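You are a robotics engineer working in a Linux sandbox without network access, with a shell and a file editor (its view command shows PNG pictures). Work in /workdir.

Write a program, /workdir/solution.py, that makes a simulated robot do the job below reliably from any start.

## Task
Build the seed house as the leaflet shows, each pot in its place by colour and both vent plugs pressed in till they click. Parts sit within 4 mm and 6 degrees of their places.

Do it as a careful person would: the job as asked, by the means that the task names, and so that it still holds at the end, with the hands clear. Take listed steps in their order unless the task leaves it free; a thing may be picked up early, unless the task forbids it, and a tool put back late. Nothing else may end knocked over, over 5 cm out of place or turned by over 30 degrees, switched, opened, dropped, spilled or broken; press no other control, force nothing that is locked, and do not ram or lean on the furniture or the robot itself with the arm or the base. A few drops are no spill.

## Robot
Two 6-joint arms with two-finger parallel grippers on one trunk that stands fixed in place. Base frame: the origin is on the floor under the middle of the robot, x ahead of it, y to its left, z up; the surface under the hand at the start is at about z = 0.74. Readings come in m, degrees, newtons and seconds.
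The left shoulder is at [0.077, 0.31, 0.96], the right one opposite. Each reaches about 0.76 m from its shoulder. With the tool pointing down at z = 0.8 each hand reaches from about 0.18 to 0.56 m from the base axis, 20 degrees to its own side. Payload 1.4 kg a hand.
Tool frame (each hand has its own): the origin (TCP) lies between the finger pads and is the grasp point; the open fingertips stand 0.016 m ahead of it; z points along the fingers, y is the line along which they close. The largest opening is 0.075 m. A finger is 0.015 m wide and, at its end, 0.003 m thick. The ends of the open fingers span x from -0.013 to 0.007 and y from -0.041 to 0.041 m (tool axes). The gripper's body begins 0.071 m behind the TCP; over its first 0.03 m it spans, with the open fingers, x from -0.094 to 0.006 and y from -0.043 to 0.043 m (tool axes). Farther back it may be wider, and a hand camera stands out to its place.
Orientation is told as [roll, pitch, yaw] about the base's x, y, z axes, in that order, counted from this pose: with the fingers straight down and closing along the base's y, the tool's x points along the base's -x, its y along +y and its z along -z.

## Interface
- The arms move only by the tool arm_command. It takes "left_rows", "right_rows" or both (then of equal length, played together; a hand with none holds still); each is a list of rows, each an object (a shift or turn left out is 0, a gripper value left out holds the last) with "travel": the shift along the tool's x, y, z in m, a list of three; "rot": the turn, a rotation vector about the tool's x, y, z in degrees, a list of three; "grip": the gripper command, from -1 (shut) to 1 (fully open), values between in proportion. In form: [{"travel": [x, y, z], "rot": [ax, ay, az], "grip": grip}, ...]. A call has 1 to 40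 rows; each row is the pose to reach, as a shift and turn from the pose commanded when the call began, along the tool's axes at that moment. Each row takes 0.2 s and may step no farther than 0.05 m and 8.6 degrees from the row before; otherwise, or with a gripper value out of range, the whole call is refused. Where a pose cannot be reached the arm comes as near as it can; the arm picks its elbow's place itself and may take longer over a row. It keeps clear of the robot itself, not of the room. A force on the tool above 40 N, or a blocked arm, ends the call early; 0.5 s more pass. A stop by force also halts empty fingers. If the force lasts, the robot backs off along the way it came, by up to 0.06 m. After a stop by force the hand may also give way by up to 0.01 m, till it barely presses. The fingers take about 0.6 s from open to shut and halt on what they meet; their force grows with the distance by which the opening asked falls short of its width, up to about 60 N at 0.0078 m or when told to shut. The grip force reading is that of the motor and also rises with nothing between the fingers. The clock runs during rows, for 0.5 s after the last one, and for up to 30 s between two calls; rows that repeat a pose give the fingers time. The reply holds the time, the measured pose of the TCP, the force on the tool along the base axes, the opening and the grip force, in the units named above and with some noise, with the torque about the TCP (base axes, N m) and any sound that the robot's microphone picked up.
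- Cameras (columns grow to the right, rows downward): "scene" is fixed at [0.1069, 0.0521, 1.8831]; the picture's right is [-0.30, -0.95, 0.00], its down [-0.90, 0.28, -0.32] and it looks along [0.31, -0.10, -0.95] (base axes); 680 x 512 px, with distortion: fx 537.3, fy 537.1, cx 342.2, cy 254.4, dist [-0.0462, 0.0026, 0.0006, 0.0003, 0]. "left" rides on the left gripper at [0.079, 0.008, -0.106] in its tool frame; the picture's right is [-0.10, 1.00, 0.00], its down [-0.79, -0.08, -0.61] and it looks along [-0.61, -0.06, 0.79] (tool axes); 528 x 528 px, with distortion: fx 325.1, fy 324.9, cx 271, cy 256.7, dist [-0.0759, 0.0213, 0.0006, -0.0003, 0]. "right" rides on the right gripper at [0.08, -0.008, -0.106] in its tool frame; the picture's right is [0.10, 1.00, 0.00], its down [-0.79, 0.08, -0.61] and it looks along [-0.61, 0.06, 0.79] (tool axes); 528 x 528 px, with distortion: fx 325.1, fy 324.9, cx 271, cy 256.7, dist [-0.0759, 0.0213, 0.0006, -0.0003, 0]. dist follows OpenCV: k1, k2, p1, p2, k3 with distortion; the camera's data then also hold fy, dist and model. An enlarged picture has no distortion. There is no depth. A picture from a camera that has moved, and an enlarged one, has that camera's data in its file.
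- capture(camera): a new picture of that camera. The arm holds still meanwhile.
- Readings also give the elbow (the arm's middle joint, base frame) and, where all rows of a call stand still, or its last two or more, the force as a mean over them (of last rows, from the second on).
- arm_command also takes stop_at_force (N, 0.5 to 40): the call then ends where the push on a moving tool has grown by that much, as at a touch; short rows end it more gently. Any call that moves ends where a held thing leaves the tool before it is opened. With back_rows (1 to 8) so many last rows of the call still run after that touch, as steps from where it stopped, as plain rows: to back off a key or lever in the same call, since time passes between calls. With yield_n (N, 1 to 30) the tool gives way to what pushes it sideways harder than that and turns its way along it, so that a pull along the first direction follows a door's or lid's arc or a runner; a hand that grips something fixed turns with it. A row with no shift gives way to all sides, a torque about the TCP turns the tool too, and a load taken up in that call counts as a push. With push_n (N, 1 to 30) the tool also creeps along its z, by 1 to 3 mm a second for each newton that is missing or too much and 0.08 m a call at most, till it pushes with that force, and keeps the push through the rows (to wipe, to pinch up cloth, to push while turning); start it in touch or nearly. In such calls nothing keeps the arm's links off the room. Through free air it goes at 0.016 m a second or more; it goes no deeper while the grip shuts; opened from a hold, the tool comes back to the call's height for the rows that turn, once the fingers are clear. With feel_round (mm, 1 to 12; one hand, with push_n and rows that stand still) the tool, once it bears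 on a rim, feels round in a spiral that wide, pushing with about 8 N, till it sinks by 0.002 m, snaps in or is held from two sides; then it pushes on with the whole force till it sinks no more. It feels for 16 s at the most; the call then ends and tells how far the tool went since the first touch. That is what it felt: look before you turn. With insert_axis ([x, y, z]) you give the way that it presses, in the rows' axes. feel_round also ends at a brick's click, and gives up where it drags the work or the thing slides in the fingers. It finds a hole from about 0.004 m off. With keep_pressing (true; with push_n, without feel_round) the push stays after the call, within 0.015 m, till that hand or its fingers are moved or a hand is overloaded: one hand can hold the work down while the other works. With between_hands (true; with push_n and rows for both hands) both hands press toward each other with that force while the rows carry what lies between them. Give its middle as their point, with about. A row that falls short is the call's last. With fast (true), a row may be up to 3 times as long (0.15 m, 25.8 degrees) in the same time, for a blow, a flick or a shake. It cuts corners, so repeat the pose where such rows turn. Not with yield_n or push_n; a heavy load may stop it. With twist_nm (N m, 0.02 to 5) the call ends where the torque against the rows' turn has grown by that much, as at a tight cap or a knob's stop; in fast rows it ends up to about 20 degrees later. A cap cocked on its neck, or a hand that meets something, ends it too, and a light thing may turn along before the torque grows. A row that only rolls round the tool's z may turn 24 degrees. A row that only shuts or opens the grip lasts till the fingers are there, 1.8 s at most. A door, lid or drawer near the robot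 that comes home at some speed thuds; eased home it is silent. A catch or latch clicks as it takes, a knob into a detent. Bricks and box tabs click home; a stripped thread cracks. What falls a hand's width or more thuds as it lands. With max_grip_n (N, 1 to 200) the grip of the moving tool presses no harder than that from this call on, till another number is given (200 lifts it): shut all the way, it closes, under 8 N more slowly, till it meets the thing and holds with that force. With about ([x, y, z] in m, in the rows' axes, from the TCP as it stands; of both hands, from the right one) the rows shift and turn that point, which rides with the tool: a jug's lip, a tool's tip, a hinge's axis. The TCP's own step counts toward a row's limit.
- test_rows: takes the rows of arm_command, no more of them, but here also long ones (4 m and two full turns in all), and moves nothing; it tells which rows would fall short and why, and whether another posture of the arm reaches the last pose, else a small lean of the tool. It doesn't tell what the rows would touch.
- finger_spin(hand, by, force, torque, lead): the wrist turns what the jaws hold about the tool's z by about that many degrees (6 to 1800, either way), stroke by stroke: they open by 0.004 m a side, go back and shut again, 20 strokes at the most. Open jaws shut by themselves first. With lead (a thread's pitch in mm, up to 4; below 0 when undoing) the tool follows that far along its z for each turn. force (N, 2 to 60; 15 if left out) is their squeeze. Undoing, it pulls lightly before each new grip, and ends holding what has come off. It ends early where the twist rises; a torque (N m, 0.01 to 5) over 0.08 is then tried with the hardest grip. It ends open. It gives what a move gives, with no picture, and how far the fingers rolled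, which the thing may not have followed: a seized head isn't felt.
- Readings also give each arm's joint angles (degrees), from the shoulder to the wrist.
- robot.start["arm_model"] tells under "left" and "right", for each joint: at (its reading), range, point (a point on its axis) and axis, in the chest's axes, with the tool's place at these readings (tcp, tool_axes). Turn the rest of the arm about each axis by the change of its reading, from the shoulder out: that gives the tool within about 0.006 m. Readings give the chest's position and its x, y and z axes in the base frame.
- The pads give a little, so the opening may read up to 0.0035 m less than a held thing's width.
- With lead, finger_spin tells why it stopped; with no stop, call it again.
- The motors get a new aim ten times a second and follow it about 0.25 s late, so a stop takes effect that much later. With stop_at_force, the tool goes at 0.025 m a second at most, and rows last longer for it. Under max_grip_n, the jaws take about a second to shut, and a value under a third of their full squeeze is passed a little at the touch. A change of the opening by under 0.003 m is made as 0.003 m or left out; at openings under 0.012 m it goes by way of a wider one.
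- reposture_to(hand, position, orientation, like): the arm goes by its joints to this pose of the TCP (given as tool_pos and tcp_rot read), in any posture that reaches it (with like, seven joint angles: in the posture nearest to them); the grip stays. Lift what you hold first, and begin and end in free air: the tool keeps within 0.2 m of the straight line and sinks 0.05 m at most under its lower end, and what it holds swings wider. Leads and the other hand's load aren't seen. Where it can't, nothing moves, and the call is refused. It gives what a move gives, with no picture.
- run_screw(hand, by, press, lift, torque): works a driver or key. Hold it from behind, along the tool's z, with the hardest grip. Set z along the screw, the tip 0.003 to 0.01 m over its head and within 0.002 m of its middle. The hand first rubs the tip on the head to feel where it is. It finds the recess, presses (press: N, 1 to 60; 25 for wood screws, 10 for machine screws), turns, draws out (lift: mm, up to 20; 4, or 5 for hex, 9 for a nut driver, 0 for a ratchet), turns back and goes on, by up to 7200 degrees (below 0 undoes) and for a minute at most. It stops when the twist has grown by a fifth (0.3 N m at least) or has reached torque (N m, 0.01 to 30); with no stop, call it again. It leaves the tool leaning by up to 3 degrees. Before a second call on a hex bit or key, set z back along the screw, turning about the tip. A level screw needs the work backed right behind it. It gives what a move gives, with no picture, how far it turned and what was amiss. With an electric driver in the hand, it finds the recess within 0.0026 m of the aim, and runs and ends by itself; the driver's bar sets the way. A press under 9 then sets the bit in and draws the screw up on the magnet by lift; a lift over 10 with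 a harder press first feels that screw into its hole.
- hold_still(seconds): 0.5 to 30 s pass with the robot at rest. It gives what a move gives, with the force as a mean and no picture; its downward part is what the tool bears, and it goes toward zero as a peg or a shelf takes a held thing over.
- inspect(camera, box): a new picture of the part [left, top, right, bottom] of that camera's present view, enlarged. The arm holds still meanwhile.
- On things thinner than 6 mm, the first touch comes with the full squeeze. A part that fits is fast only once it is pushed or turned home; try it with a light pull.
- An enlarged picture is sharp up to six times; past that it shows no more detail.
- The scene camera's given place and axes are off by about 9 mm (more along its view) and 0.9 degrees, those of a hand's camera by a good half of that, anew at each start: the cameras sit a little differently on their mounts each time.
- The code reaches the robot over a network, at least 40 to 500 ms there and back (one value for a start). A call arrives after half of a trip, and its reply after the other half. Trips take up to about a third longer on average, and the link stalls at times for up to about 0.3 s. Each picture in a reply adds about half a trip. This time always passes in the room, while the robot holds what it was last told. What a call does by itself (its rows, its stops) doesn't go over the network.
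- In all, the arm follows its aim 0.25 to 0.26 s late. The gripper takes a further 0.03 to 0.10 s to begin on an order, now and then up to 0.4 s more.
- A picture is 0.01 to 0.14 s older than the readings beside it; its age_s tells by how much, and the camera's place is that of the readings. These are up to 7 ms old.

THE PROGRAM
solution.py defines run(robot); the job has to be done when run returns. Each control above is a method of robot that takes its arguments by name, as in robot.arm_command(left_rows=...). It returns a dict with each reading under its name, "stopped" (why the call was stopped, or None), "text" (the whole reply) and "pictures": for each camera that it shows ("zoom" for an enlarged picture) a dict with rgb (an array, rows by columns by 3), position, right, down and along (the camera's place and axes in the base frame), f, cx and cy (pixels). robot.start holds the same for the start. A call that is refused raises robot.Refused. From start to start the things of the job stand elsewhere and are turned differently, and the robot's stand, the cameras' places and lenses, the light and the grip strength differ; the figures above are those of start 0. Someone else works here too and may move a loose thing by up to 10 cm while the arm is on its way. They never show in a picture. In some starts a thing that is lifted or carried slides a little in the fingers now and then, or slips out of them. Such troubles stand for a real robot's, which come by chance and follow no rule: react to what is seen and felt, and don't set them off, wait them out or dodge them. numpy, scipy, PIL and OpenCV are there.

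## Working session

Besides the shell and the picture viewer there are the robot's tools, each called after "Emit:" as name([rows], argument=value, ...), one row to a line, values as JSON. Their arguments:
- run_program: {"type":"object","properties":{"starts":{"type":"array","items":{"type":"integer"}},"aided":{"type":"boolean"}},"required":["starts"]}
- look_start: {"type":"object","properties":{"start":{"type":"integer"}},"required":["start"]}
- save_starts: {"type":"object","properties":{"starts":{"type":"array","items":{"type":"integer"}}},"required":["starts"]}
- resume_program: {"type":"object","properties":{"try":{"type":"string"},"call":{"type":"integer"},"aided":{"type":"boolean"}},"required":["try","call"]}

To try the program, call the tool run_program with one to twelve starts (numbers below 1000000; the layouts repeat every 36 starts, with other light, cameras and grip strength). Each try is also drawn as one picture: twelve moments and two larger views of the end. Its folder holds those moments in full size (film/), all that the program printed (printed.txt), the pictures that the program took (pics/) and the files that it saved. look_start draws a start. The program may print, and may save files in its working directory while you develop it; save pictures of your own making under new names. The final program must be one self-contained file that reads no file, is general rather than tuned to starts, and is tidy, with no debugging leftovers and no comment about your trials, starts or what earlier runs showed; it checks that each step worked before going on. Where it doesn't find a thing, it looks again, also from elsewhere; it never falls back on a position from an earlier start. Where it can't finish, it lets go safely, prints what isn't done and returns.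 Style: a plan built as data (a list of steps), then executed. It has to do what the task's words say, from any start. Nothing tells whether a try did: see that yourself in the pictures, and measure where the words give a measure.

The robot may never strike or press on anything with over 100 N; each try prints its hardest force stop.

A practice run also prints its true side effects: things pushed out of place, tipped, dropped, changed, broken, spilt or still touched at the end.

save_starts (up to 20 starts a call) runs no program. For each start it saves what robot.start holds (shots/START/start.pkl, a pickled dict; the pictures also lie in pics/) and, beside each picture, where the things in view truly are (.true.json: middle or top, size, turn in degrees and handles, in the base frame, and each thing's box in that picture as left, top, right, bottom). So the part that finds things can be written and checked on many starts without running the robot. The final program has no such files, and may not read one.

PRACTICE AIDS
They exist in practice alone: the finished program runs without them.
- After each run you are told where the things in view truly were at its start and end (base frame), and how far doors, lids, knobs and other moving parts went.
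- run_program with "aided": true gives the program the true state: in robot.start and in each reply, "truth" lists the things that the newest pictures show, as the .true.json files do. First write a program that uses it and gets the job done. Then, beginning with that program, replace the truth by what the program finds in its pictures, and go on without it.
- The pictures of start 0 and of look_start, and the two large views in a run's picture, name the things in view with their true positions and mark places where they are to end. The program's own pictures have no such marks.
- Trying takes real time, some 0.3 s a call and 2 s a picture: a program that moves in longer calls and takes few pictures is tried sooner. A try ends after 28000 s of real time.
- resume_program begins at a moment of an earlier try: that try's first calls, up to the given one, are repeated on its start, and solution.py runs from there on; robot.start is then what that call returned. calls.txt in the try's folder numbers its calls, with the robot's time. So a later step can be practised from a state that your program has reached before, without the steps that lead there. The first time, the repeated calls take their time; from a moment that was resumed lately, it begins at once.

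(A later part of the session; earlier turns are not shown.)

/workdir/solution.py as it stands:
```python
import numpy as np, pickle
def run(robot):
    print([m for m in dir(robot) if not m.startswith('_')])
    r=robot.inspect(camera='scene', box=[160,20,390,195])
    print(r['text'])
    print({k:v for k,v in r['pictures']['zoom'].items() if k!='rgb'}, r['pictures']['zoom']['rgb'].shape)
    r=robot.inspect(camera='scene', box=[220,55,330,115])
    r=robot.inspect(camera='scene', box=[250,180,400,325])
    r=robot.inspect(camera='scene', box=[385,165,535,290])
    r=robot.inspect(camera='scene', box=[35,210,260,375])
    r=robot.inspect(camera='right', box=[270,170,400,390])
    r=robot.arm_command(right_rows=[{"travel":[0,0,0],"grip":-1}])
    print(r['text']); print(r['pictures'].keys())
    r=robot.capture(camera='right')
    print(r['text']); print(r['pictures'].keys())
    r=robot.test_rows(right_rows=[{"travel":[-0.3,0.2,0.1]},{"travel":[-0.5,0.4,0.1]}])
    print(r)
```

View /workdir/pics/leaf.png

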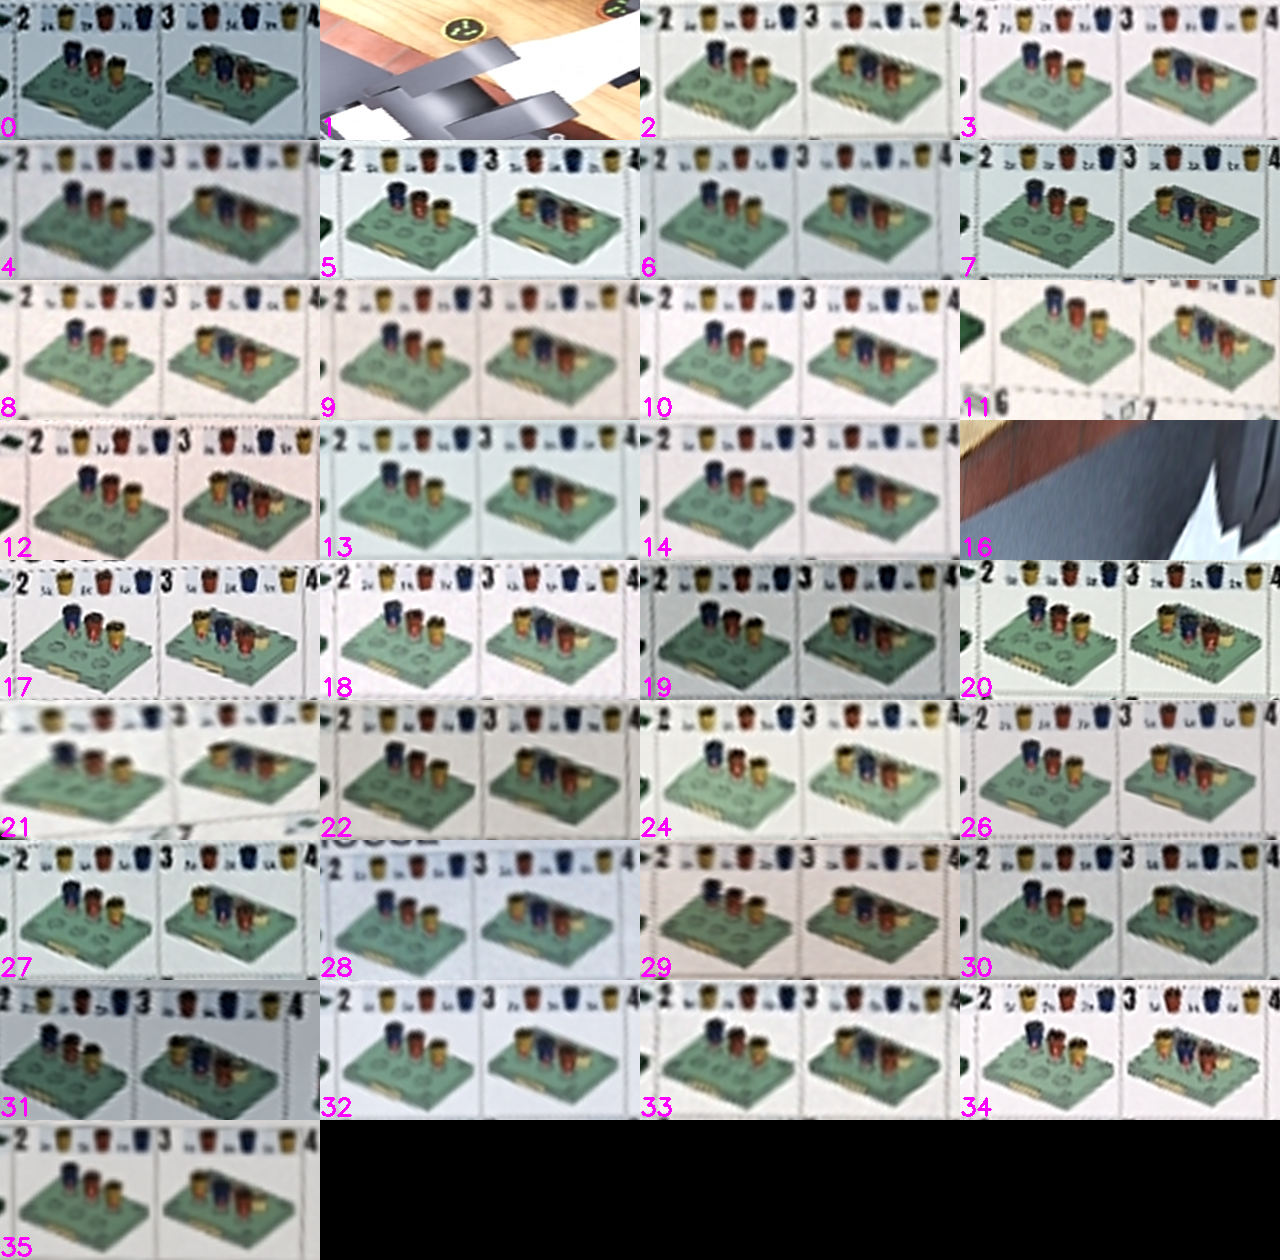

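```bash
cd /workdir; cat > dev/k0.py <<'E'
import numpy as np, cv2, pickle, time
from scipy.spatial.transform import Rotation as Ro
np.set_printoptions(precision=4,suppress=True,linewidth=160)
R0=np.diag([-1.,1,-1])
def rot(v): return cv2.Rodrigues(np.asarray(v,float))[0]
def rvec(R): return Ro.from_matrix(R).as_rotvec()
def pose(p=(0,0,0),R=None):
    T=np.eye(4);T[:3,3]=p
    if R is not None:T[:3,:3]=R
    return T
def inv(T): return pose(-T[:3,:3].T@T[:3,3],T[:3,:3].T)
def Rx(a): return rot([np.radians(a),0,0])
def Ry(a): return rot([0,np.radians(a),0])
def Rz(a): return rot([0,0,np.radians(a)])
SIDE={'left':1,'right':-1}
def frames(h,q):
    # q: az, shoulder, elbow, wrist pitch, wrist yaw, roll (deg; left-arm-free signs)
    T=pose((.06,.3*SIDE[h],.96),Rz(q[0]));F=[T]
    T=T@pose((.02,0,0),Ry(q[1]));F.append(T)
    T=T@pose((0,0,.264),Ry(q[2]-90));F.append(T)
    T=T@pose((.245,0,.06),Ry(q[3]));F.append(T)
    T=T@pose((.074,0,0),Rz(q[4]));F.append(T)
    T=T@pose((0,0,0),Rx(q[5]));F.append(T)
    F.append(T@pose((.1663,0,-.044),Ry(90)))
    return F
def fk(h,q): return frames(h,q)[-1]
def readq(h,r):
    a=r[h+'_joint angles'];s=SIDE[h]
    return np.array([-s*a[0],a[1],a[3],a[4],s*(a[5]-90),-s*a[6]])
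def ik(h,T):
    R=T[:3,:3];z=R[:,2];W=T[:3,3]-.1663*z-.044*R[:,0]-[.06,.3*SIDE[h],.96]
    az=np.arctan2(W[1],W[0]);r=np.array([np.cos(az),np.sin(az),0]);n=np.array([-r[1],r[0],0])
    pit=np.arctan2(-z[2],z@r)
    a=np.hypot(W[0],W[1])-.02-.074*np.cos(pit);b=W[2]+.074*np.sin(pit)
    L1,L2=.264,np.hypot(.245,.06);d=np.hypot(a,b)
    if d>L1+L2: return None
    e=np.arctan2(b,a)+np.arccos((L1*L1+d*d-L2*L2)/(2*L1*d))
    q2=90-np.degrees(e)
    f=np.degrees(-np.arctan2(b-L1*np.sin(e),a-L1*np.cos(e))+np.arctan2(.06,.245))
    q5=np.degrees(np.arcsin(z@n))
    M=(Rz(np.degrees(az))@Ry(np.degrees(pit))@Rz(q5)).T@R@Ry(-90)
    return np.array([np.degrees(az),q2,f-q2+90,np.degrees(pit)-f,q5,np.degrees(np.arctan2(M[2,1],M[1,1]))])
def okq(q,m=3): return q is not None and abs(q[3])<88-m and abs(q[5])<118-m and abs(q[4])<88-m and 2+m<q[2]<175-m and -88+m<q[1]<118-m
def tool(h,r): return pose(r[h+'_tool_pos'],Ro.from_euler('xyz',r[h+'_tcp_rot'],degrees=True).as_matrix()@R0)
def campose(p):
    R=np.array([p['right'],p['down'],p['along']]).T
    u,_,v=np.linalg.svd(R);return pose(p['position'],u@v)
def down(p,yaw,lean=0,side=0): return pose(p,Rz(yaw)@Ry(-lean)@Rx(side)@R0)
def proj(p,c):
    x=c[...,0]/c[...,2];y=c[...,1]/c[...,2]
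    if 'dist' in p:
        k1,k2,p1,p2,k3=p['dist'];r2=x*x+y*y;g=1+k1*r2+k2*r2*r2
        x,y=x*g+2*p1*x*y+p2*(r2+2*x*x),y*g+p1*(r2+2*y*y)+2*p2*x*y
    return np.stack([p['f']*x+p['cx'],p.get('fy',p['f'])*y+p['cy']],-1)
def app(T,P): return np.asarray(P)@T[:3,:3].T+T[:3,3]
class Arm:
    def __init__(s,robot,h,log):
        s.rb,s.h,s.log=robot,h,log;s.r=robot.start;s.cmd=tool(h,s.r)
    def rows(s,Ts,grip=None,**kw):
        rows=[]
        for T in Ts:
            D=inv(s.cmd)@T
            row={'travel':D[:3,3].tolist(),'rot':np.degrees(rvec(D[:3,:3])).tolist()}
            if grip is not None: row['grip']=grip
            rows.append(row)
        s.r=s.rb.arm_command(**{s.h+'_rows':rows},**kw);s.cmd=Ts[-1]
        s.log.append(('move',s.h,s.cmd,{k:v for k,v in s.r.items() if k!='truth'}))
        if s.r['stopped']: print('STOP',s.r['stopped'])
        return s.r
    def joint(s,T,grip=None):
        q0,q1=ik(s.h,s.cmd),ik(s.h,T)
        for n in range(1,60):
            Ts=[fk(s.h,q0+(q1-q0)*i/n) for i in range(n+1)]
            D=[inv(a)@b for a,b in zip(Ts,Ts[1:])]
            if max(np.linalg.norm(d[:3,3]) for d in D)<.04 and max(np.linalg.norm(rvec(d[:3,:3])) for d in D)<np.radians(8): break
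        Ts=Ts[1:]
        while Ts: s.rows(Ts[:40],grip);Ts=Ts[40:]
    def line(s,T,step=.02,grip=None,**kw):
        D=inv(s.cmd)@T;w=rvec(D[:3,:3])
        n=int(max(np.linalg.norm(D[:3,3])/step,np.degrees(np.linalg.norm(w))/6))+1
        return s.rows([s.cmd@pose(D[:3,3]*i/n,rot(w*i/n)) for i in range(1,n+1)],grip,**kw)
    def sync(s,T):
        e=Ro.from_matrix(T[:3,:3]@R0).as_euler('xyz',degrees=True)
        s.r=s.rb.reposture_to(hand=s.h,position=T[:3,3].tolist(),orientation=e.tolist());s.cmd=T
        s.log.append(('sync',s.h,s.cmd,{k:v for k,v in s.r.items() if k!='truth'}))
    def pic(s,tag='',cam=None,box=None):
        cam=cam or s.h
        r=s.rb.capture(camera=cam) if box is None else s.rb.inspect(camera=cam,box=box)
        p=r['pictures'][cam if box is None else 'zoom']
        s.log.append(('pic',s.h,s.cmd,{k:v for k,v in s.r.items() if k!='truth'},p,tag,r.get('truth')))
        return p
E
cat > dev/e1.py <<'E'
def run(robot):
    log=[];t0=time.time()
    A={h:Arm(robot,h,log) for h in SIDE}
    B=[t for t in robot.start['truth'] if t['name']=='seed house base'][0];b=np.array(B['centre'])
    rng=np.random.default_rng(1)
    mount={h:inv(tool(h,robot.start))@campose(robot.start['pictures'][h]) for h in SIDE}
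    park={h:down((.27,.45*SIDE[h],.96),20*SIDE[h]) for h in SIDE}
    try:
      for h in SIDE: A[h].sync(park[h])
      for h in SIDE:
        a=A[h];n=0
        while n<14:
            p=np.array([rng.uniform(.25,.55),rng.uniform(-.2,.2)+b[1],rng.uniform(.9,1.0)])
            az=np.degrees(np.arctan2(p[1]-.3*SIDE[h],p[0]-.06))
            T=down(p,az+rng.uniform(-100,100),rng.uniform(-25,25),rng.uniform(-20,20))
            if not okq(ik(h,T),6): continue
            c=app(inv(T@mount[h]),b);uv=proj(robot.start['pictures'][h],c)
            if not(c[2]>0 and 200<uv[0]<340 and 110<uv[1]<190): continue
            if (T@mount[h])[0,3]<.2: continue
            a.joint(T);a.pic('view');n+=1
            D=inv(T)@tool(h,a.r)
            print(h,ik(h,T).round(0),'dq',(readq(h,a.r)-ik(h,T)).round(1),'dp',((tool(h,a.r)-T)[:3,3]*1000).round(1),a.r[h+'_force'])
        T=down((.36,.08*SIDE[h],.93),-35*SIDE[h]);a.joint(T);a.pic('view')
        if h=='right':
          for ax in range(3):
            for d in [1,1,1,1,2,2,-1,-1,-1,-1,-2,-2,-2,-2,2,2]:
                e=np.zeros(3);e[ax]=d/1000
                a.line(pose(e)@a.cmd)
                print(ax,((a.cmd-T)[:3,3]*1000).round(1),((tool(h,a.r)-T)[:3,3]*1000).round(1),(readq(h,a.r)-ik(h,a.cmd)).round(1),a.r[h+'_force'])
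            a.pic('view')
        for g in (0,-.5,-1): a.line(a.cmd,grip=g);a.pic('grip')
        a.line(a.cmd,grip=1)
        a.joint(park[h])
    finally:
        pickle.dump(log,open('log.pkl','wb'));print('real',time.time()-t0)
E
cat dev/k0.py dev/e1.py > solution.py; python3 - <<'E'
import sys;sys.path.insert(0,'dev')
from k0 import *
d=pickle.load(open('shots/3/start.pkl','rb'))
for h in SIDE:
    print(readq(h,d),ik(h,tool(h,d)));print(np.abs(fk(h,readq(h,d))-tool(h,d)).max())
q=np.array([20,30,70,50,25,-70.]);print(ik('left',fk('left',q)))
E
```

```text
[-28.8  12.4  83.4  84.1  -0.6 -28.8] [-28.8323  12.3399  83.4191  84.0402  -0.5742 -28.7338]
0.0017700415168972396
[34.7 21.9 81.5 75.7  0.6 34.5] [34.7311 21.8539 81.6023 75.6474  0.5971 34.5322]
0.0002848863516161648
[ 20.  30.  70.  50.  25. -70.]
```

Emit:
run_program(starts=[12,4,29], aided=true)

```text
start 12: the program ran to its end; ended at 156 s after 129 calls; force stops 0; side effects: none; picture: runs/005_start12/film.png
truly, at the start (base frame, m): seed house base middle [0.358, 0.001, 0.754], turned -90.0 degrees; seedling pot middle [0.207, 0.155, 0.763], turned 63.0 degrees; seedling pot middle [0.371, 0.18, 0.763], turned -43.0 degrees; seedling pot middle [0.185, 0.26, 0.763], turned -68.0 degrees; seedling pot middle [0.371, 0.256, 0.763], turned 51.0 degrees; seedling pot middle [0.257, 0.255, 0.763], turned 89.0 degrees; seedling pot middle [0.292, 0.179, 0.763], turned 156.0 degrees; corner post middle [0.42, -0.386, 0.808], turned -56.0 degrees; corner post middle [0.463, -0.357, 0.808], turned -56.0 degrees; corner post middle [0.377, -0.415, 0.808], turned -56.0 degrees; corner post middle [0.334, -0.444, 0.808], turned -56.0 degrees; long pane middle [0.355, -0.281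, 0.796], turned 0.0 degrees; long pane middle [0.355, -0.245, 0.796], turned 0.0 degrees; short pane middle [0.355, -0.209, 0.796], turned 0.0 degrees; short pane middle [0.355, -0.173, 0.796], turned 0.0 degrees; seed house roof middle [0.261, 0.432, 0.758], turned 86.0 degrees
truly, at the end (base frame, m): seed house base middle [0.358, 0.001, 0.754], turned -90.0 degrees; seedling pot middle [0.207, 0.155, 0.763], turned 63.0 degrees; seedling pot middle [0.371, 0.18, 0.763], turned -43.0 degrees; seedling pot middle [0.185, 0.26, 0.763], turned -68.0 degrees; seedling pot middle [0.371, 0.256, 0.763], turned 51.0 degrees; seedling pot middle [0.257, 0.255, 0.763], turned 89.0 degrees; seedling pot middle [0.292, 0.179, 0.763], turned 156.0 degrees; corner post middle [0.42, -0.386, 0.808], turned -56.0 degrees; corner post middle [0.463, -0.357, 0.808], turned -56.0 degrees; corner post middle [0.377, -0.415, 0.808], turned -56.0 degrees; corner post middle [0.334, -0.444, 0.808], turned -56.0 degrees; long pane middle [0.355, -0.281, 0.796], turned 0.0 degrees; long pane middle [0.355, -0.245, 0.796], turned 0.0 degrees; short pane middle [0.355, -0.209, 0.796], turned 0.0 degrees; short pane middle [0.355, -0.173, 0.796], turned 0.0 degrees; seed house roof middle [0.261, 0.432, 0.758], turned 86.0 degrees
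2.7]
1 [-0.  2.  0.] [-2.1  0.4 -2.9] [-0.  -0.3  1.1 -0.5  0.2 -0.2] [-3.5, -1.8, -2.1]
1 [-0.  3.  0.] [-1.1  1.9 -1.4] [-0.2 -0.4  0.9 -0.6  0.2 -0.4] [-2.6, -2.3, -1.3]
1 [-0.  4.  0.] [-0.7  2.4 -1. ] [-0.2 -0.6  1.1 -0.7  0.2 -0.4] [-3.8, -2.8, -1.8]
1 [0. 6. 0.] [0.4 4.7 1.1] [-0.3 -0.9  0.9 -0.8  0.2 -0.5] [-7.3, -6.9, -2.1]
1 [0. 8. 0.] [0.6 6.9 2.1] [-0.2 -1.   1.  -0.9  0.2 -0.4] [-5.1, -4.4, -1.3]
1 [0. 7. 0.] [0.8 6.8 2.5] [-0.1 -0.9  0.7 -0.7  0.2 -0.4] [-5.2, -3.9, -1.9]
1 [0. 6. 0.] [1.1 6.5 2.6] [-0.1 -0.8  0.4 -0.7  0.2 -0.3] [-3.0, -3.7, -0.5]
1 [0. 5. 0.] [1.4 6.7 2.5] [ 0.  -0.6  0.2 -0.6  0.2 -0.2] [-0.3, -1.0, 1.0]
1 [0. 4. 0.] [1.1 6.4 2.2] [ 0.1 -0.5  0.1 -0.5  0.2 -0.1] [1.3, 1.5, 0.8]
1 [0. 2. 0.] [0.7 4.6 1.4] [ 0.2 -0.2 -0.1 -0.3  0.2  0.2] [2.6, 2.5, 0.6]
1 [0. 0. 0.] [-0.3  3.1 -0.1] [ 0.3  0.1 -0.2 -0.1  0.2  0.3] [4.4, 2.4, 1.4]
1 [ 0. -2.  0.] [-1.3  1.4 -1.8] [ 0.4  0.4 -0.3  0.   0.2  0.4] [3.3, 3.9, 0.9]
1 [ 0. -4.  0.] [-1.3 -1.7 -3.3] [ 0.3  0.6 -0.2  0.1  0.2  0.3] [8.7, 7.4, 2.2]
1 [ 0. -2.  0.] [-1.9 -1.3 -3.5] [0.1 0.4 0.2 0.  0.2 0.1] [4.3, 3.4, 1.0]
1 [0. 0. 0.] [-2.9 -0.6 -3.5] [ 0.1  0.1  0.7 -0.1  0.2 -0. ] [-2.1, -1.2, -1.3]
2 [0. 0. 1.] [-2.6 -0.8 -3.4] [ 0.1  0.2  0.9 -0.4  0.2 -0. ] [-1.4, -1.2, -1.2]
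2 [0. 0. 2.] [-2.1 -0.6 -2.5] [-0.   0.2  0.9 -0.5  0.2 -0. ] [-1.2, -2.0, -2.4]
2 [0. 0. 3.] [-2.  -0.6 -2.4] [-0.   0.2  1.1 -0.7  0.2 -0.1] [-1.7, -0.7, -1.5]
2 [0. 0. 4.] [-1.3 -0.5 -1.8] [-0.   0.2  1.2 -0.8  0.2 -0.1] [-2.2, -1.7, -2.3]
2 [0. 0. 6.] [-1.5 -0.3 -0.4] [-0.   0.2  1.3 -1.1  0.2 -0.1] [-0.7, -2.0, -2.8]
2 [0. 0. 8.] [-0.8  0.1  1.7] [-0.   0.2  1.2 -1.1  0.2 -0.1] [-1.4, -0.3, -2.2]
2 [0. 0. 7.] [-0.6  0.2  1.7] [-0.   0.2  0.9 -0.9  0.2 -0.1] [-2.3, -1.9, -1.8]
2 [0. 0. 6.] [-0.6  0.2  1.9] [-0.   0.2  0.7 -0.7  0.2 -0.1] [-2.2, -0.7, -1.1]
2 [0. 0. 5.] [-0.2  0.8  2. ] [ 0.1  0.1  0.5 -0.6  0.2 -0. ] [0.8, 1.2, -0.3]
2 [0. 0. 4.] [0.  0.6 1.9] [-0.   0.1  0.3 -0.3  0.2 -0.1] [1.4, 1.8, -0.2]
2 [0. 0. 2.] [0.2 0.6 1.7] [-0.   0.1 -0.1  0.   0.2 -0.1] [3.1, 2.2, 1.6]
2 [0. 0. 0.] [-0.5  0.5  0.1] [-0.   0.1 -0.1  0.2  0.2 -0. ] [3.1, 1.8, 1.0]
2 [ 0.  0. -2.] [-1.2 -0.4 -2.5] [-0.   0.1 -0.   0.2  0.2 -0.1] [-0.5, -0.1, 1.3]
2 [ 0.  0. -4.] [-0.5  0.2 -3.3] [-0.   0.1 -0.2  0.3  0.2 -0. ] [1.9, 1.6, 1.4]
2 [ 0.  0. -2.] [-0.7  0.  -3.1] [-0.   0.1  0.2 -0.1  0.2 -0. ] [-0.3, 0.5, -0.1]
2 [0. 0. 0.] [-0.8 -0.1 -2.9] [-0.   0.   0.6 -0.4  0.2 -0.1] [-1.5, -1.4, -2.6]
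real 216.28296422958374

start 4: the program ran to its end; ended at 157 s after 129 calls; force stops 0; side effects: none; picture: runs/005_start4/film.png
truly, at the start (base frame, m): seed house base middle [0.398, 0.046, 0.754], turned -83.0 degrees; seedling pot middle [0.212, 0.17, 0.763], turned -101.0 degrees; seedling pot middle [0.421, 0.23, 0.763], turned -43.0 degrees; seedling pot middle [0.238, 0.259, 0.763], turned 14.0 degrees; seedling pot middle [0.415, 0.32, 0.763], turned 88.0 degrees; seedling pot middle [0.312, 0.326, 0.763], turned -145.0 degrees; seedling pot middle [0.325, 0.231, 0.763], turned 131.0 degrees; corner post middle [0.399, -0.359, 0.808], turned -110.0 degrees; corner post middle [0.448, -0.376, 0.808], turned -110.0 degrees; corner post middle [0.35, -0.341, 0.808], turned -110.0 degrees; corner post middle [0.301, -0.323, 0.808], turned -110.0 degrees; long pane middle [0.342, -0.25, 0.796], turned -2.0 degrees; long pane middle [0.343, -0.214, 0.796], turned -2.0 degrees; short pane middle [0.344, -0.178, 0.796], turned -2.0 degrees; short pane middle [0.346, -0.142, 0.796], turned -2.0 degrees; seed house roof middle [0.41, 0.468, 0.758], turned -1.0 degrees
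truly, at the end (base frame, m): seed house base middle [0.398, 0.046, 0.754], turned -83.0 degrees; seedling pot middle [0.212, 0.17, 0.763], turned -101.0 degrees; seedling pot middle [0.421, 0.23, 0.763], turned -43.0 degrees; seedling pot middle [0.238, 0.259, 0.763], turned 14.0 degrees; seedling pot middle [0.415, 0.32, 0.763], turned 88.0 degrees; seedling pot middle [0.312, 0.326, 0.763], turned -145.0 degrees; seedling pot middle [0.325, 0.231, 0.763], turned 131.0 degrees; corner post middle [0.399, -0.359, 0.808], turned -110.0 degrees; corner post middle [0.448, -0.376, 0.808], turned -110.0 degrees; corner post middle [0.35, -0.341, 0.808], turned -110.0 degrees; corner post middle [0.301, -0.323, 0.808], turned -110.0 degrees; long pane middle [0.342, -0.25, 0.796], turned -2.0 degrees; long pane middle [0.343, -0.214, 0.796], turned -2.0 degrees; short pane middle [0.344, -0.178, 0.796], turned -2.0 degrees; short pane middle [0.346, -0.142, 0.796], turned -2.0 degrees; seed house roof middle [0.41, 0.468, 0.758], turned -1.0 degrees
.] [-0.7 -2.1 -2.9] [-0.2  0.1  0.7  0.1 -0.3 -0.3] [-0.9, -2.2, -1.1]
1 [-0.  3.  0.] [ 0.  -1.1 -1.8] [-0.4 -0.   0.5 -0.  -0.3 -0.5] [-2.6, -3.6, -1.8]
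1 [-0.  4.  0.] [ 0.  -0.7 -1.7] [-0.4 -0.2  0.8 -0.1 -0.3 -0.5] [-2.8, -2.9, -1.9]
1 [0. 6. 0.] [ 0.5  1.8 -0.2] [-0.4 -0.5  0.7 -0.3 -0.3 -0.5] [-5.0, -4.9, -2.4]
1 [0. 8. 0.] [-0.1  4.   0.4] [-0.3 -0.8  1.1 -0.5 -0.3 -0.5] [-4.7, -4.4, -0.9]
1 [0. 7. 0.] [0.  3.9 0.5] [-0.2 -0.6  0.8 -0.4 -0.3 -0.4] [-4.0, -3.4, -2.3]
1 [0. 6. 0.] [0.3 3.7 0.6] [-0.1 -0.5  0.5 -0.3 -0.3 -0.3] [-4.0, -3.2, -3.0]
1 [0. 5. 0.] [0.6 3.1 0.6] [-0.1 -0.3  0.3 -0.2 -0.3 -0.2] [-5.6, -4.3, -2.4]
1 [0. 4. 0.] [0.7 3.2 0.6] [ 0.  -0.2  0.2 -0.1 -0.3 -0.1] [-0.9, -0.2, -0.4]
1 [0. 2. 0.] [1.1 2.6 0.3] [ 0.1  0.1 -0.3  0.1 -0.3  0.1] [0.5, 1.6, 0.4]
1 [0. 0. 0.] [ 0.5  1.8 -0.5] [ 0.3  0.3 -0.5  0.2 -0.3  0.3] [1.6, 2.8, 1.9]
1 [ 0. -2.  0.] [ 0.4  0.1 -1.1] [ 0.3  0.6 -0.8  0.3 -0.3  0.4] [5.6, 5.0, 1.9]
1 [ 0. -4.  0.] [-1.3 -3.4 -3.6] [ 0.2  0.9 -0.4  0.5 -0.3  0.4] [4.9, 4.5, 1.3]
1 [ 0. -2.  0.] [-1.4 -3.3 -3.7] [ 0.1  0.6  0.   0.3 -0.3  0.3] [1.9, 1.2, -0.5]
1 [0. 0. 0.] [-1.8 -2.6 -3.8] [-0.   0.3  0.4  0.3 -0.3  0.1] [-2.3, -0.8, -1.3]
2 [0. 0. 1.] [-2.2 -1.9 -3.5] [ 0.1  0.4  0.7 -0.1 -0.3  0.1] [1.7, 1.8, 0.2]
2 [0. 0. 2.] [-2.  -2.2 -3.5] [-0.   0.4  0.8 -0.3 -0.3  0.1] [0.2, 0.3, -2.0]
2 [0. 0. 3.] [-1.9 -2.3 -3.4] [-0.   0.4  1.  -0.4 -0.3  0.1] [-0.6, -1.0, -2.1]
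2 [0. 0. 4.] [-1.4 -2.2 -2.9] [-0.   0.4  1.1 -0.6 -0.3  0.1] [-1.5, -0.8, -2.5]
2 [0. 0. 6.] [-0.1 -1.3 -0.2] [-0.   0.4  0.9 -0.8 -0.3  0.1] [-1.2, -1.1, -2.4]
2 [0. 0. 8.] [ 0.2 -1.6  2.4] [-0.1  0.5  0.6 -0.5 -0.3 -0. ] [-2.4, -2.7, -2.7]
2 [0. 0. 7.] [ 0.3 -1.   2.3] [-0.   0.4  0.5 -0.4 -0.3  0.1] [-0.6, 0.3, -1.1]
2 [0. 0. 6.] [ 0.6 -1.2  2.3] [-0.1  0.5  0.2 -0.2 -0.3  0.1] [-1.6, -1.3, -1.3]
2 [0. 0. 5.] [ 0.6 -1.2  2.4] [-0.1  0.4 -0.   0.  -0.3  0.1] [-1.0, -0.8, -0.9]
2 [0. 0. 4.] [ 0.5 -0.9  2.3] [-0.   0.5 -0.2  0.2 -0.3  0.1] [-1.1, -1.5, -1.0]
2 [0. 0. 2.] [ 0.8 -0.7  2.2] [-0.   0.4 -0.6  0.5 -0.3  0.1] [2.1, 1.8, 0.9]
2 [0. 0. 0.] [ 0.8 -0.1  1.3] [-0.   0.3 -0.8  0.7 -0.3  0.1] [2.8, 2.0, 1.9]
2 [ 0.  0. -2.] [ 0.7 -0.2 -1.2] [-0.   0.3 -0.7  0.6 -0.3  0.1] [4.5, 2.8, 2.6]
2 [ 0.  0. -4.] [-0.2 -0.9 -4. ] [-0.   0.2 -0.2  0.4 -0.3  0.1] [5.4, 2.9, 2.4]
2 [ 0.  0. -2.] [ 0.1 -1.3 -4. ] [-0.   0.3  0.1 -0.  -0.3  0.1] [0.7, 0.9, -0.1]
2 [0. 0. 0.] [-0.2 -1.3 -3.7] [-0.   0.3  0.5 -0.3 -0.3  0.1] [-0.4, -0.3, -2.7]
real 211.93735122680664

start 29: the program ran to its end; ended at 176 s after 129 calls; force stops 0; side effects: none; picture: runs/005_start29/film.png
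truly, at the start (base frame, m): seed house base middle [0.388, 0.013, 0.754], turned -1.0 degrees; seedling pot middle [0.219, 0.148, 0.763], turned -88.0 degrees; seedling pot middle [0.481, 0.173, 0.763], turned -72.0 degrees; seedling pot middle [0.228, 0.219, 0.763], turned -47.0 degrees; seedling pot middle [0.465, 0.279, 0.763], turned 102.0 degrees; seedling pot middle [0.409, 0.185, 0.763], turned 103.0 degrees; seedling pot middle [0.305, 0.184, 0.763], turned 97.0 degrees; corner post middle [0.362, -0.324, 0.808], turned -90.0 degrees; corner post middle [0.414, -0.324, 0.808], turned -90.0 degrees; corner post middle [0.31, -0.324, 0.808], turned -90.0 degrees; corner post middle [0.258, -0.323, 0.808], turned -94.0 degrees; long pane middle [0.397, -0.237, 0.796], turned 6.0 degrees; long pane middle [0.394, -0.202, 0.796], turned 6.0 degrees; short pane middle [0.39, -0.166, 0.796], turned 6.0 degrees; short pane middle [0.387, -0.13, 0.796], turned 6.0 degrees; seed house roof middle [0.381, 0.458, 0.758], turned 81.0 degrees
truly, at the end (base frame, m): seed house base middle [0.388, 0.013, 0.754], turned -1.0 degrees; seedling pot middle [0.219, 0.148, 0.763], turned -88.0 degrees; seedling pot middle [0.481, 0.173, 0.763], turned -72.0 degrees; seedling pot middle [0.228, 0.219, 0.763], turned -47.0 degrees; seedling pot middle [0.465, 0.279, 0.763], turned 102.0 degrees; seedling pot middle [0.409, 0.185, 0.763], turned 103.0 degrees; seedling pot middle [0.305, 0.184, 0.763], turned 97.0 degrees; corner post middle [0.362, -0.324, 0.808], turned -90.0 degrees; corner post middle [0.414, -0.324, 0.808], turned -90.0 degrees; corner post middle [0.31, -0.324, 0.808], turned -90.0 degrees; corner post middle [0.258, -0.323, 0.808], turned -94.0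 degrees; long pane middle [0.397, -0.237, 0.796], turned 6.0 degrees; long pane middle [0.394, -0.202, 0.796], turned 6.0 degrees; short pane middle [0.39, -0.166, 0.796], turned 6.0 degrees; short pane middle [0.387, -0.13, 0.796], turned 6.0 degrees; seed house roof middle [0.381, 0.458, 0.758], turned 81.0 degrees
1]
1 [-0.  2.  0.] [-2.   0.8 -3.2] [-0.1  0.3  0.4  0.2  0.6 -0.4] [-2.1, -2.4, -1.8]
1 [-0.  3.  0.] [-2.1  1.1 -3.2] [-0.3  0.2  0.6  0.1  0.6 -0.6] [-1.8, -1.7, -2.1]
1 [-0.  4.  0.] [-0.9  2.6 -1.3] [-0.3  0.   0.3  0.1  0.6 -0.6] [-3.3, -3.5, -2.4]
1 [0. 6. 0.] [-0.8  4.  -0.5] [-0.3 -0.3  0.5 -0.1  0.6 -0.6] [-5.7, -4.9, -1.8]
1 [0. 8. 0.] [0.7 7.4 2.6] [-0.3 -0.5  0.1 -0.2  0.6 -0.6] [-5.9, -5.1, -2.2]
1 [0. 7. 0.] [0.9 7.3 2.6] [-0.2 -0.3 -0.  -0.2  0.6 -0.5] [-2.4, -2.4, -0.6]
1 [0. 6. 0.] [1.2 7.  2.6] [-0.2 -0.3 -0.3 -0.1  0.6 -0.4] [-0.1, -0.9, 0.0]
1 [0. 5. 0.] [1.  7.1 2.6] [-0.1 -0.1 -0.5  0.   0.6 -0.3] [0.7, 0.4, 1.5]
1 [0. 4. 0.] [1.4 6.5 2.1] [-0.1  0.  -0.7  0.1  0.6 -0.2] [1.4, 0.7, 0.5]
1 [0. 2. 0.] [0.4 4.8 1.2] [ 0.1  0.3 -0.8  0.3  0.6 -0. ] [7.2, 6.0, 2.8]
1 [0. 0. 0.] [-2.1  2.7 -2. ] [ 0.3  0.6 -0.4  0.4  0.5  0.2] [3.3, 2.9, 2.2]
1 [ 0. -2.  0.] [-1.7  0.6 -2.7] [ 0.2  0.9 -0.7  0.5  0.5  0.3] [1.6, 2.2, 0.4]
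1 [ 0. -4.  0.] [-1.7 -1.  -3.7] [ 0.2  1.1 -0.8  0.6  0.5  0.3] [5.8, 4.9, 2.2]
1 [ 0. -2.  0.] [-2.  -0.6 -3.8] [ 0.1  0.9 -0.4  0.5  0.5  0.2] [1.4, 2.1, -0.2]
1 [0. 0. 0.] [-2.  -0.3 -3.8] [-0.1  0.6  0.   0.4  0.5 -0. ] [0.2, 0.4, -0.7]
2 [0. 0. 1.] [-2.3  0.1 -3.7] [-0.   0.7  0.2  0.1  0.5 -0. ] [1.4, 0.0, -0.3]
2 [0. 0. 2.] [-2.3 -0.1 -3.6] [-0.   0.7  0.4 -0.1  0.5 -0. ] [-2.2, -1.7, -2.2]
2 [0. 0. 3.] [-1.7 -0.2 -3.1] [-0.1  0.7  0.5 -0.2  0.5 -0. ] [-7.8, -4.4, -3.7]
2 [0. 0. 4.] [-1.9  0.2 -2.8] [-0.   0.7  0.7 -0.4  0.5 -0. ] [-1.4, -0.6, -2.7]
2 [0. 0. 6.] [-1.6  0.6 -0.3] [-0.   0.6  0.6 -0.5  0.5 -0. ] [2.2, 0.6, -1.1]
2 [0. 0. 8.] [-2.1  0.3  0.7] [-0.   0.7  0.8 -0.5  0.5 -0. ] [-1.8, -1.8, -2.9]
2 [0. 0. 7.] [-1.9  0.4  0.8] [-0.   0.6  0.5 -0.4  0.5 -0. ] [-1.1, -1.0, -1.1]
2 [0. 0. 6.] [-1.4  0.2  0.8] [-0.   0.6  0.4 -0.3  0.5 -0. ] [1.1, 1.5, -1.3]
2 [0. 0. 5.] [-1.5  0.5  0.6] [-0.   0.7  0.1 -0.1  0.5 -0. ] [-1.2, -1.2, -1.2]
2 [0. 0. 4.] [-1.6  0.6  0.8] [-0.   0.6 -0.   0.2  0.5 -0. ] [1.2, 1.3, -0.9]
2 [0. 0. 2.] [-1.5  0.7  0.8] [-0.   0.6 -0.5  0.6  0.5 -0. ] [6.1, 3.7, 1.0]
2 [0. 0. 0.] [-0.6  1.   0.5] [-0.   0.5 -0.9  0.9  0.5 -0. ] [2.6, 2.7, 1.1]
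2 [ 0.  0. -2.] [-0.1  1.7 -0.5] [-0.   0.5 -1.1  0.9  0.5 -0. ] [4.9, 4.2, 1.8]
2 [ 0.  0. -4.] [ 0.1  1.6 -2.4] [-0.   0.5 -1.1  0.9  0.5 -0. ] [3.4, 2.4, 2.3]
2 [ 0.  0. -2.] [-0.1  1.3 -2.4] [-0.   0.5 -0.6  0.5  0.5 -0. ] [3.0, 1.6, 0.9]
2 [0. 0. 0.] [-0.4  1.5 -2.4] [-0.   0.5 -0.3  0.2  0.5 -0. ] [-0.3, 0.3, -0.8]
real 227.51378774642944
```

```bash
cd /workdir; ls runs/005_start12; head -30 runs/005_start12/printed.txt; python3 - <<'E'
import sys;sys.path.insert(0,'dev')
from k0 import *
L=pickle.load(open('runs/005_start12/log.pkl','rb'))
P=[l for l in L if l[0]=='pic']
ims=[P[i][4]['rgb'] for i in (0,3,14,16,20,29)]
cv2.imwrite('pics/a.png',np.vstack([np.hstack(ims[:3]),np.hstack(ims[3:])])[...,::-1])
E
```

```text
calls.txt
film
film.png
log.pkl
pics
printed.txt
solution.py
left [-29.  20.  86.  77. -17. -78.] dq [ 0.5 -0.6  0.6 -0.5  0.3  0.6] dp [1.7 3.6 0.2] [-8.5, 5.1, -3.8]
left [-52.  25.  80.  70.  12.   5.] dq [ 0.  -0.5  0.5  0.7 -0.2 -0.5] dp [-3.6  3.2  1.7] [-5.4, 7.6, -2.7]
left [-58.  28.  87.  55.  22. -11.] dq [-0.  -1.  -0.4  0.6 -0.3  0.3] dp [-0.6 -0.5  7.6] [-1.2, 1.6, 2.6]
left [-55.  31.  74.  70.   6. -10.] dq [-0.2 -0.8  0.8 -0.4  0.6 -0.3] dp [-0.8  1.   1.8] [-7.4, 9.6, -3.9]
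left [-39.  27.  76.  66.  -4.  81.] dq [-0.3  0.9 -0.2  0.4  0.4 -0.3] dp [-1.3 -0.  -6.2] [6.6, -7.4, 0.9]
left [-52.  43.  58.  78.  15. -92.] dq [ 0.3 -0.9  0.5 -0.3 -0.6  0.6] dp [0.1 0.8 4.4] [-8.1, 11.2, -3.2]
left [-38.  22.  91.  53.  -7.  -7.] dq [-0.2  1.5 -1.1  0.9  0.6 -0.1] dp [ 0.6 -0.2 -4.5] [2.4, -2.1, 0.0]
left [-22.  24.  87.  74. -25.  61.] dq [-0.3 -0.1  0.5 -1.   0.6 -0.6] dp [ 1.4 -0.6 -2.1] [3.4, -1.6, 0.6]
left [-50.  27.  79.  67.   5. -62.] dq [ 0.1 -0.8  0.6  0.5 -0.3  0.3] dp [-3.   3.8  2. ] [-2.0, 3.8, -1.3]
left [-52.  34.  71.  69.   4.  59.] dq [ 0.1 -0.8  0.7 -0.2  0.4 -0.5] dp [-0.4  2.1  2.6] [0.6, 0.0, 0.9]
left [-28.  25.  84.  74. -12. -87.] dq [-0.   1.1 -0.5 -0.3  0.3  0.7] dp [ 2.8 -1.1 -5. ] [6.5, -3.2, 0.9]
left [-50.  36.  68.  76.   8. -26.] dq [ 0.2 -0.6  0.4 -0.3 -0.5 -0.3] dp [-0.1 -0.6  2.4] [-0.8, -0.1, 0.3]
left [-68.  37.  73.  71.  23.  36.] dq [ 0.2 -0.4 -0.7  0.8 -0.5 -0.4] dp [-0.4 -0.2  5. ] [-2.8, 9.2, -0.7]
left [-39.  39.  67.  78.  -8. -77.] dq [-0.  -0.7  0.8 -0.6  0.5  0.5] dp [-0.   1.8  0.7] [-0.8, -1.7, -0.5]
right [ 72.  23.  86.  73. -26. -37.] dq [-0.2 -0.3  0.1 -0.2  0.3  0.6] dp [-0.3 -0.3  0.9] [-1.7, -9.1, -3.6]
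right [ 28.   5. 109.  52.  12.  50.] dq [ 0.2  0.8 -0.1  0.2 -0.3 -0.5] dp [-0.9  0.1 -3.7] [5.7, 4.0, 2.3]
right [ 33. -13. 117.  59.  11. -87.] dq [ 0.   0.5 -0.1 -0.9  0.   0.8] dp [ 2.9  2.1 -0.9] [1.3, -1.5, -1.3]
right [44. 31. 82. 61. -9. 15.] dq [-0.3 -0.8  0.4 -0.1  0.6 -0.4] dp [-0.3 -0.6  3.4] [-5.8, -6.1, -1.7]
right [ 71.  18. 109.  47. -25. -77.] dq [-0.3  1.1 -0.7  0.6  0.4  0.5] dp [ 0.2 -0.9 -4.1] [0.3, 1.7, -0.4]
right [ 76.  12.  96.  64. -30. -69.] dq [-0.4  1.1  0.5 -0.8  0.5 -0.4] dp [ 1.7  0.4 -9.5] [1.2, -1.5, -2.9]
right [47. 38. 58. 81. -5.  9.] dq [ 0.2 -0.5  0.1 -0.3 -0.4 -0.3] dp [0.4 1.  3. ] [-8.1, -8.4, -3.6]
right [50. 20. 86. 61. -9. 38.] dq [-0.2  1.2 -0.6  0.4  0.4 -0.2] dp [ 0.3  0.6 -4.2] [4.6, 4.5, 2.9]
right [ 36.  30.  70.  78.   7. -41.] dq [ 0.3 -0.8  0.8 -0.7 -0.4  0.2] dp [-0.9  0.   1.6] [-9.3, -5.6, -4.7]
right [ 31.   2.  98.  74.  15. -95.] dq [ 0.4  1.  -0.8  0.6 -0.5  0.5] dp [ 0.2  1.3 -1.5] [5.2, 4.5, 2.9]
right [ 46.  39.  68.  71. -12.  87.] dq [-0.3 -0.8  0.5  0.3  0.5 -0.3] dp [-1.  -2.4  3.9] [-2.1, -3.2, 0.3]
right [ 25.  23.  85.  76.  28. -60.] dq [ 0.3  0.8 -0.4 -0.3 -0.4  0.4] dp [ 1.9  2.1 -3.6] [1.1, 1.1, -1.2]
right [ 24.  33.  74.  76.  20. -23.] dq [ 0.3 -0.7  0.6 -0.   0.3 -0. ] dp [-3.2  1.5  2.5] [-10.1, -3.1, -2.2]
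right [32. 19. 80. 73. 18. -4.] dq [ 0.   1.2 -0.9  0.7  0.5 -0.3] dp [ 0.5  2.  -2.5] [8.8, 3.9, 3.3]
0 [1. 0. 0.] [-1.2 -1.6  2.2] [-0.  -1.   0.9 -0.2  0.2 -0.2] [-3.3, -3.2, -1.8]
0 [2. 0. 0.] [-0.4 -1.   2.2] [ 0.  -1.1  1.1 -0.4  0.2 -0.2] [-5.7, -4.3, -1.1]
```

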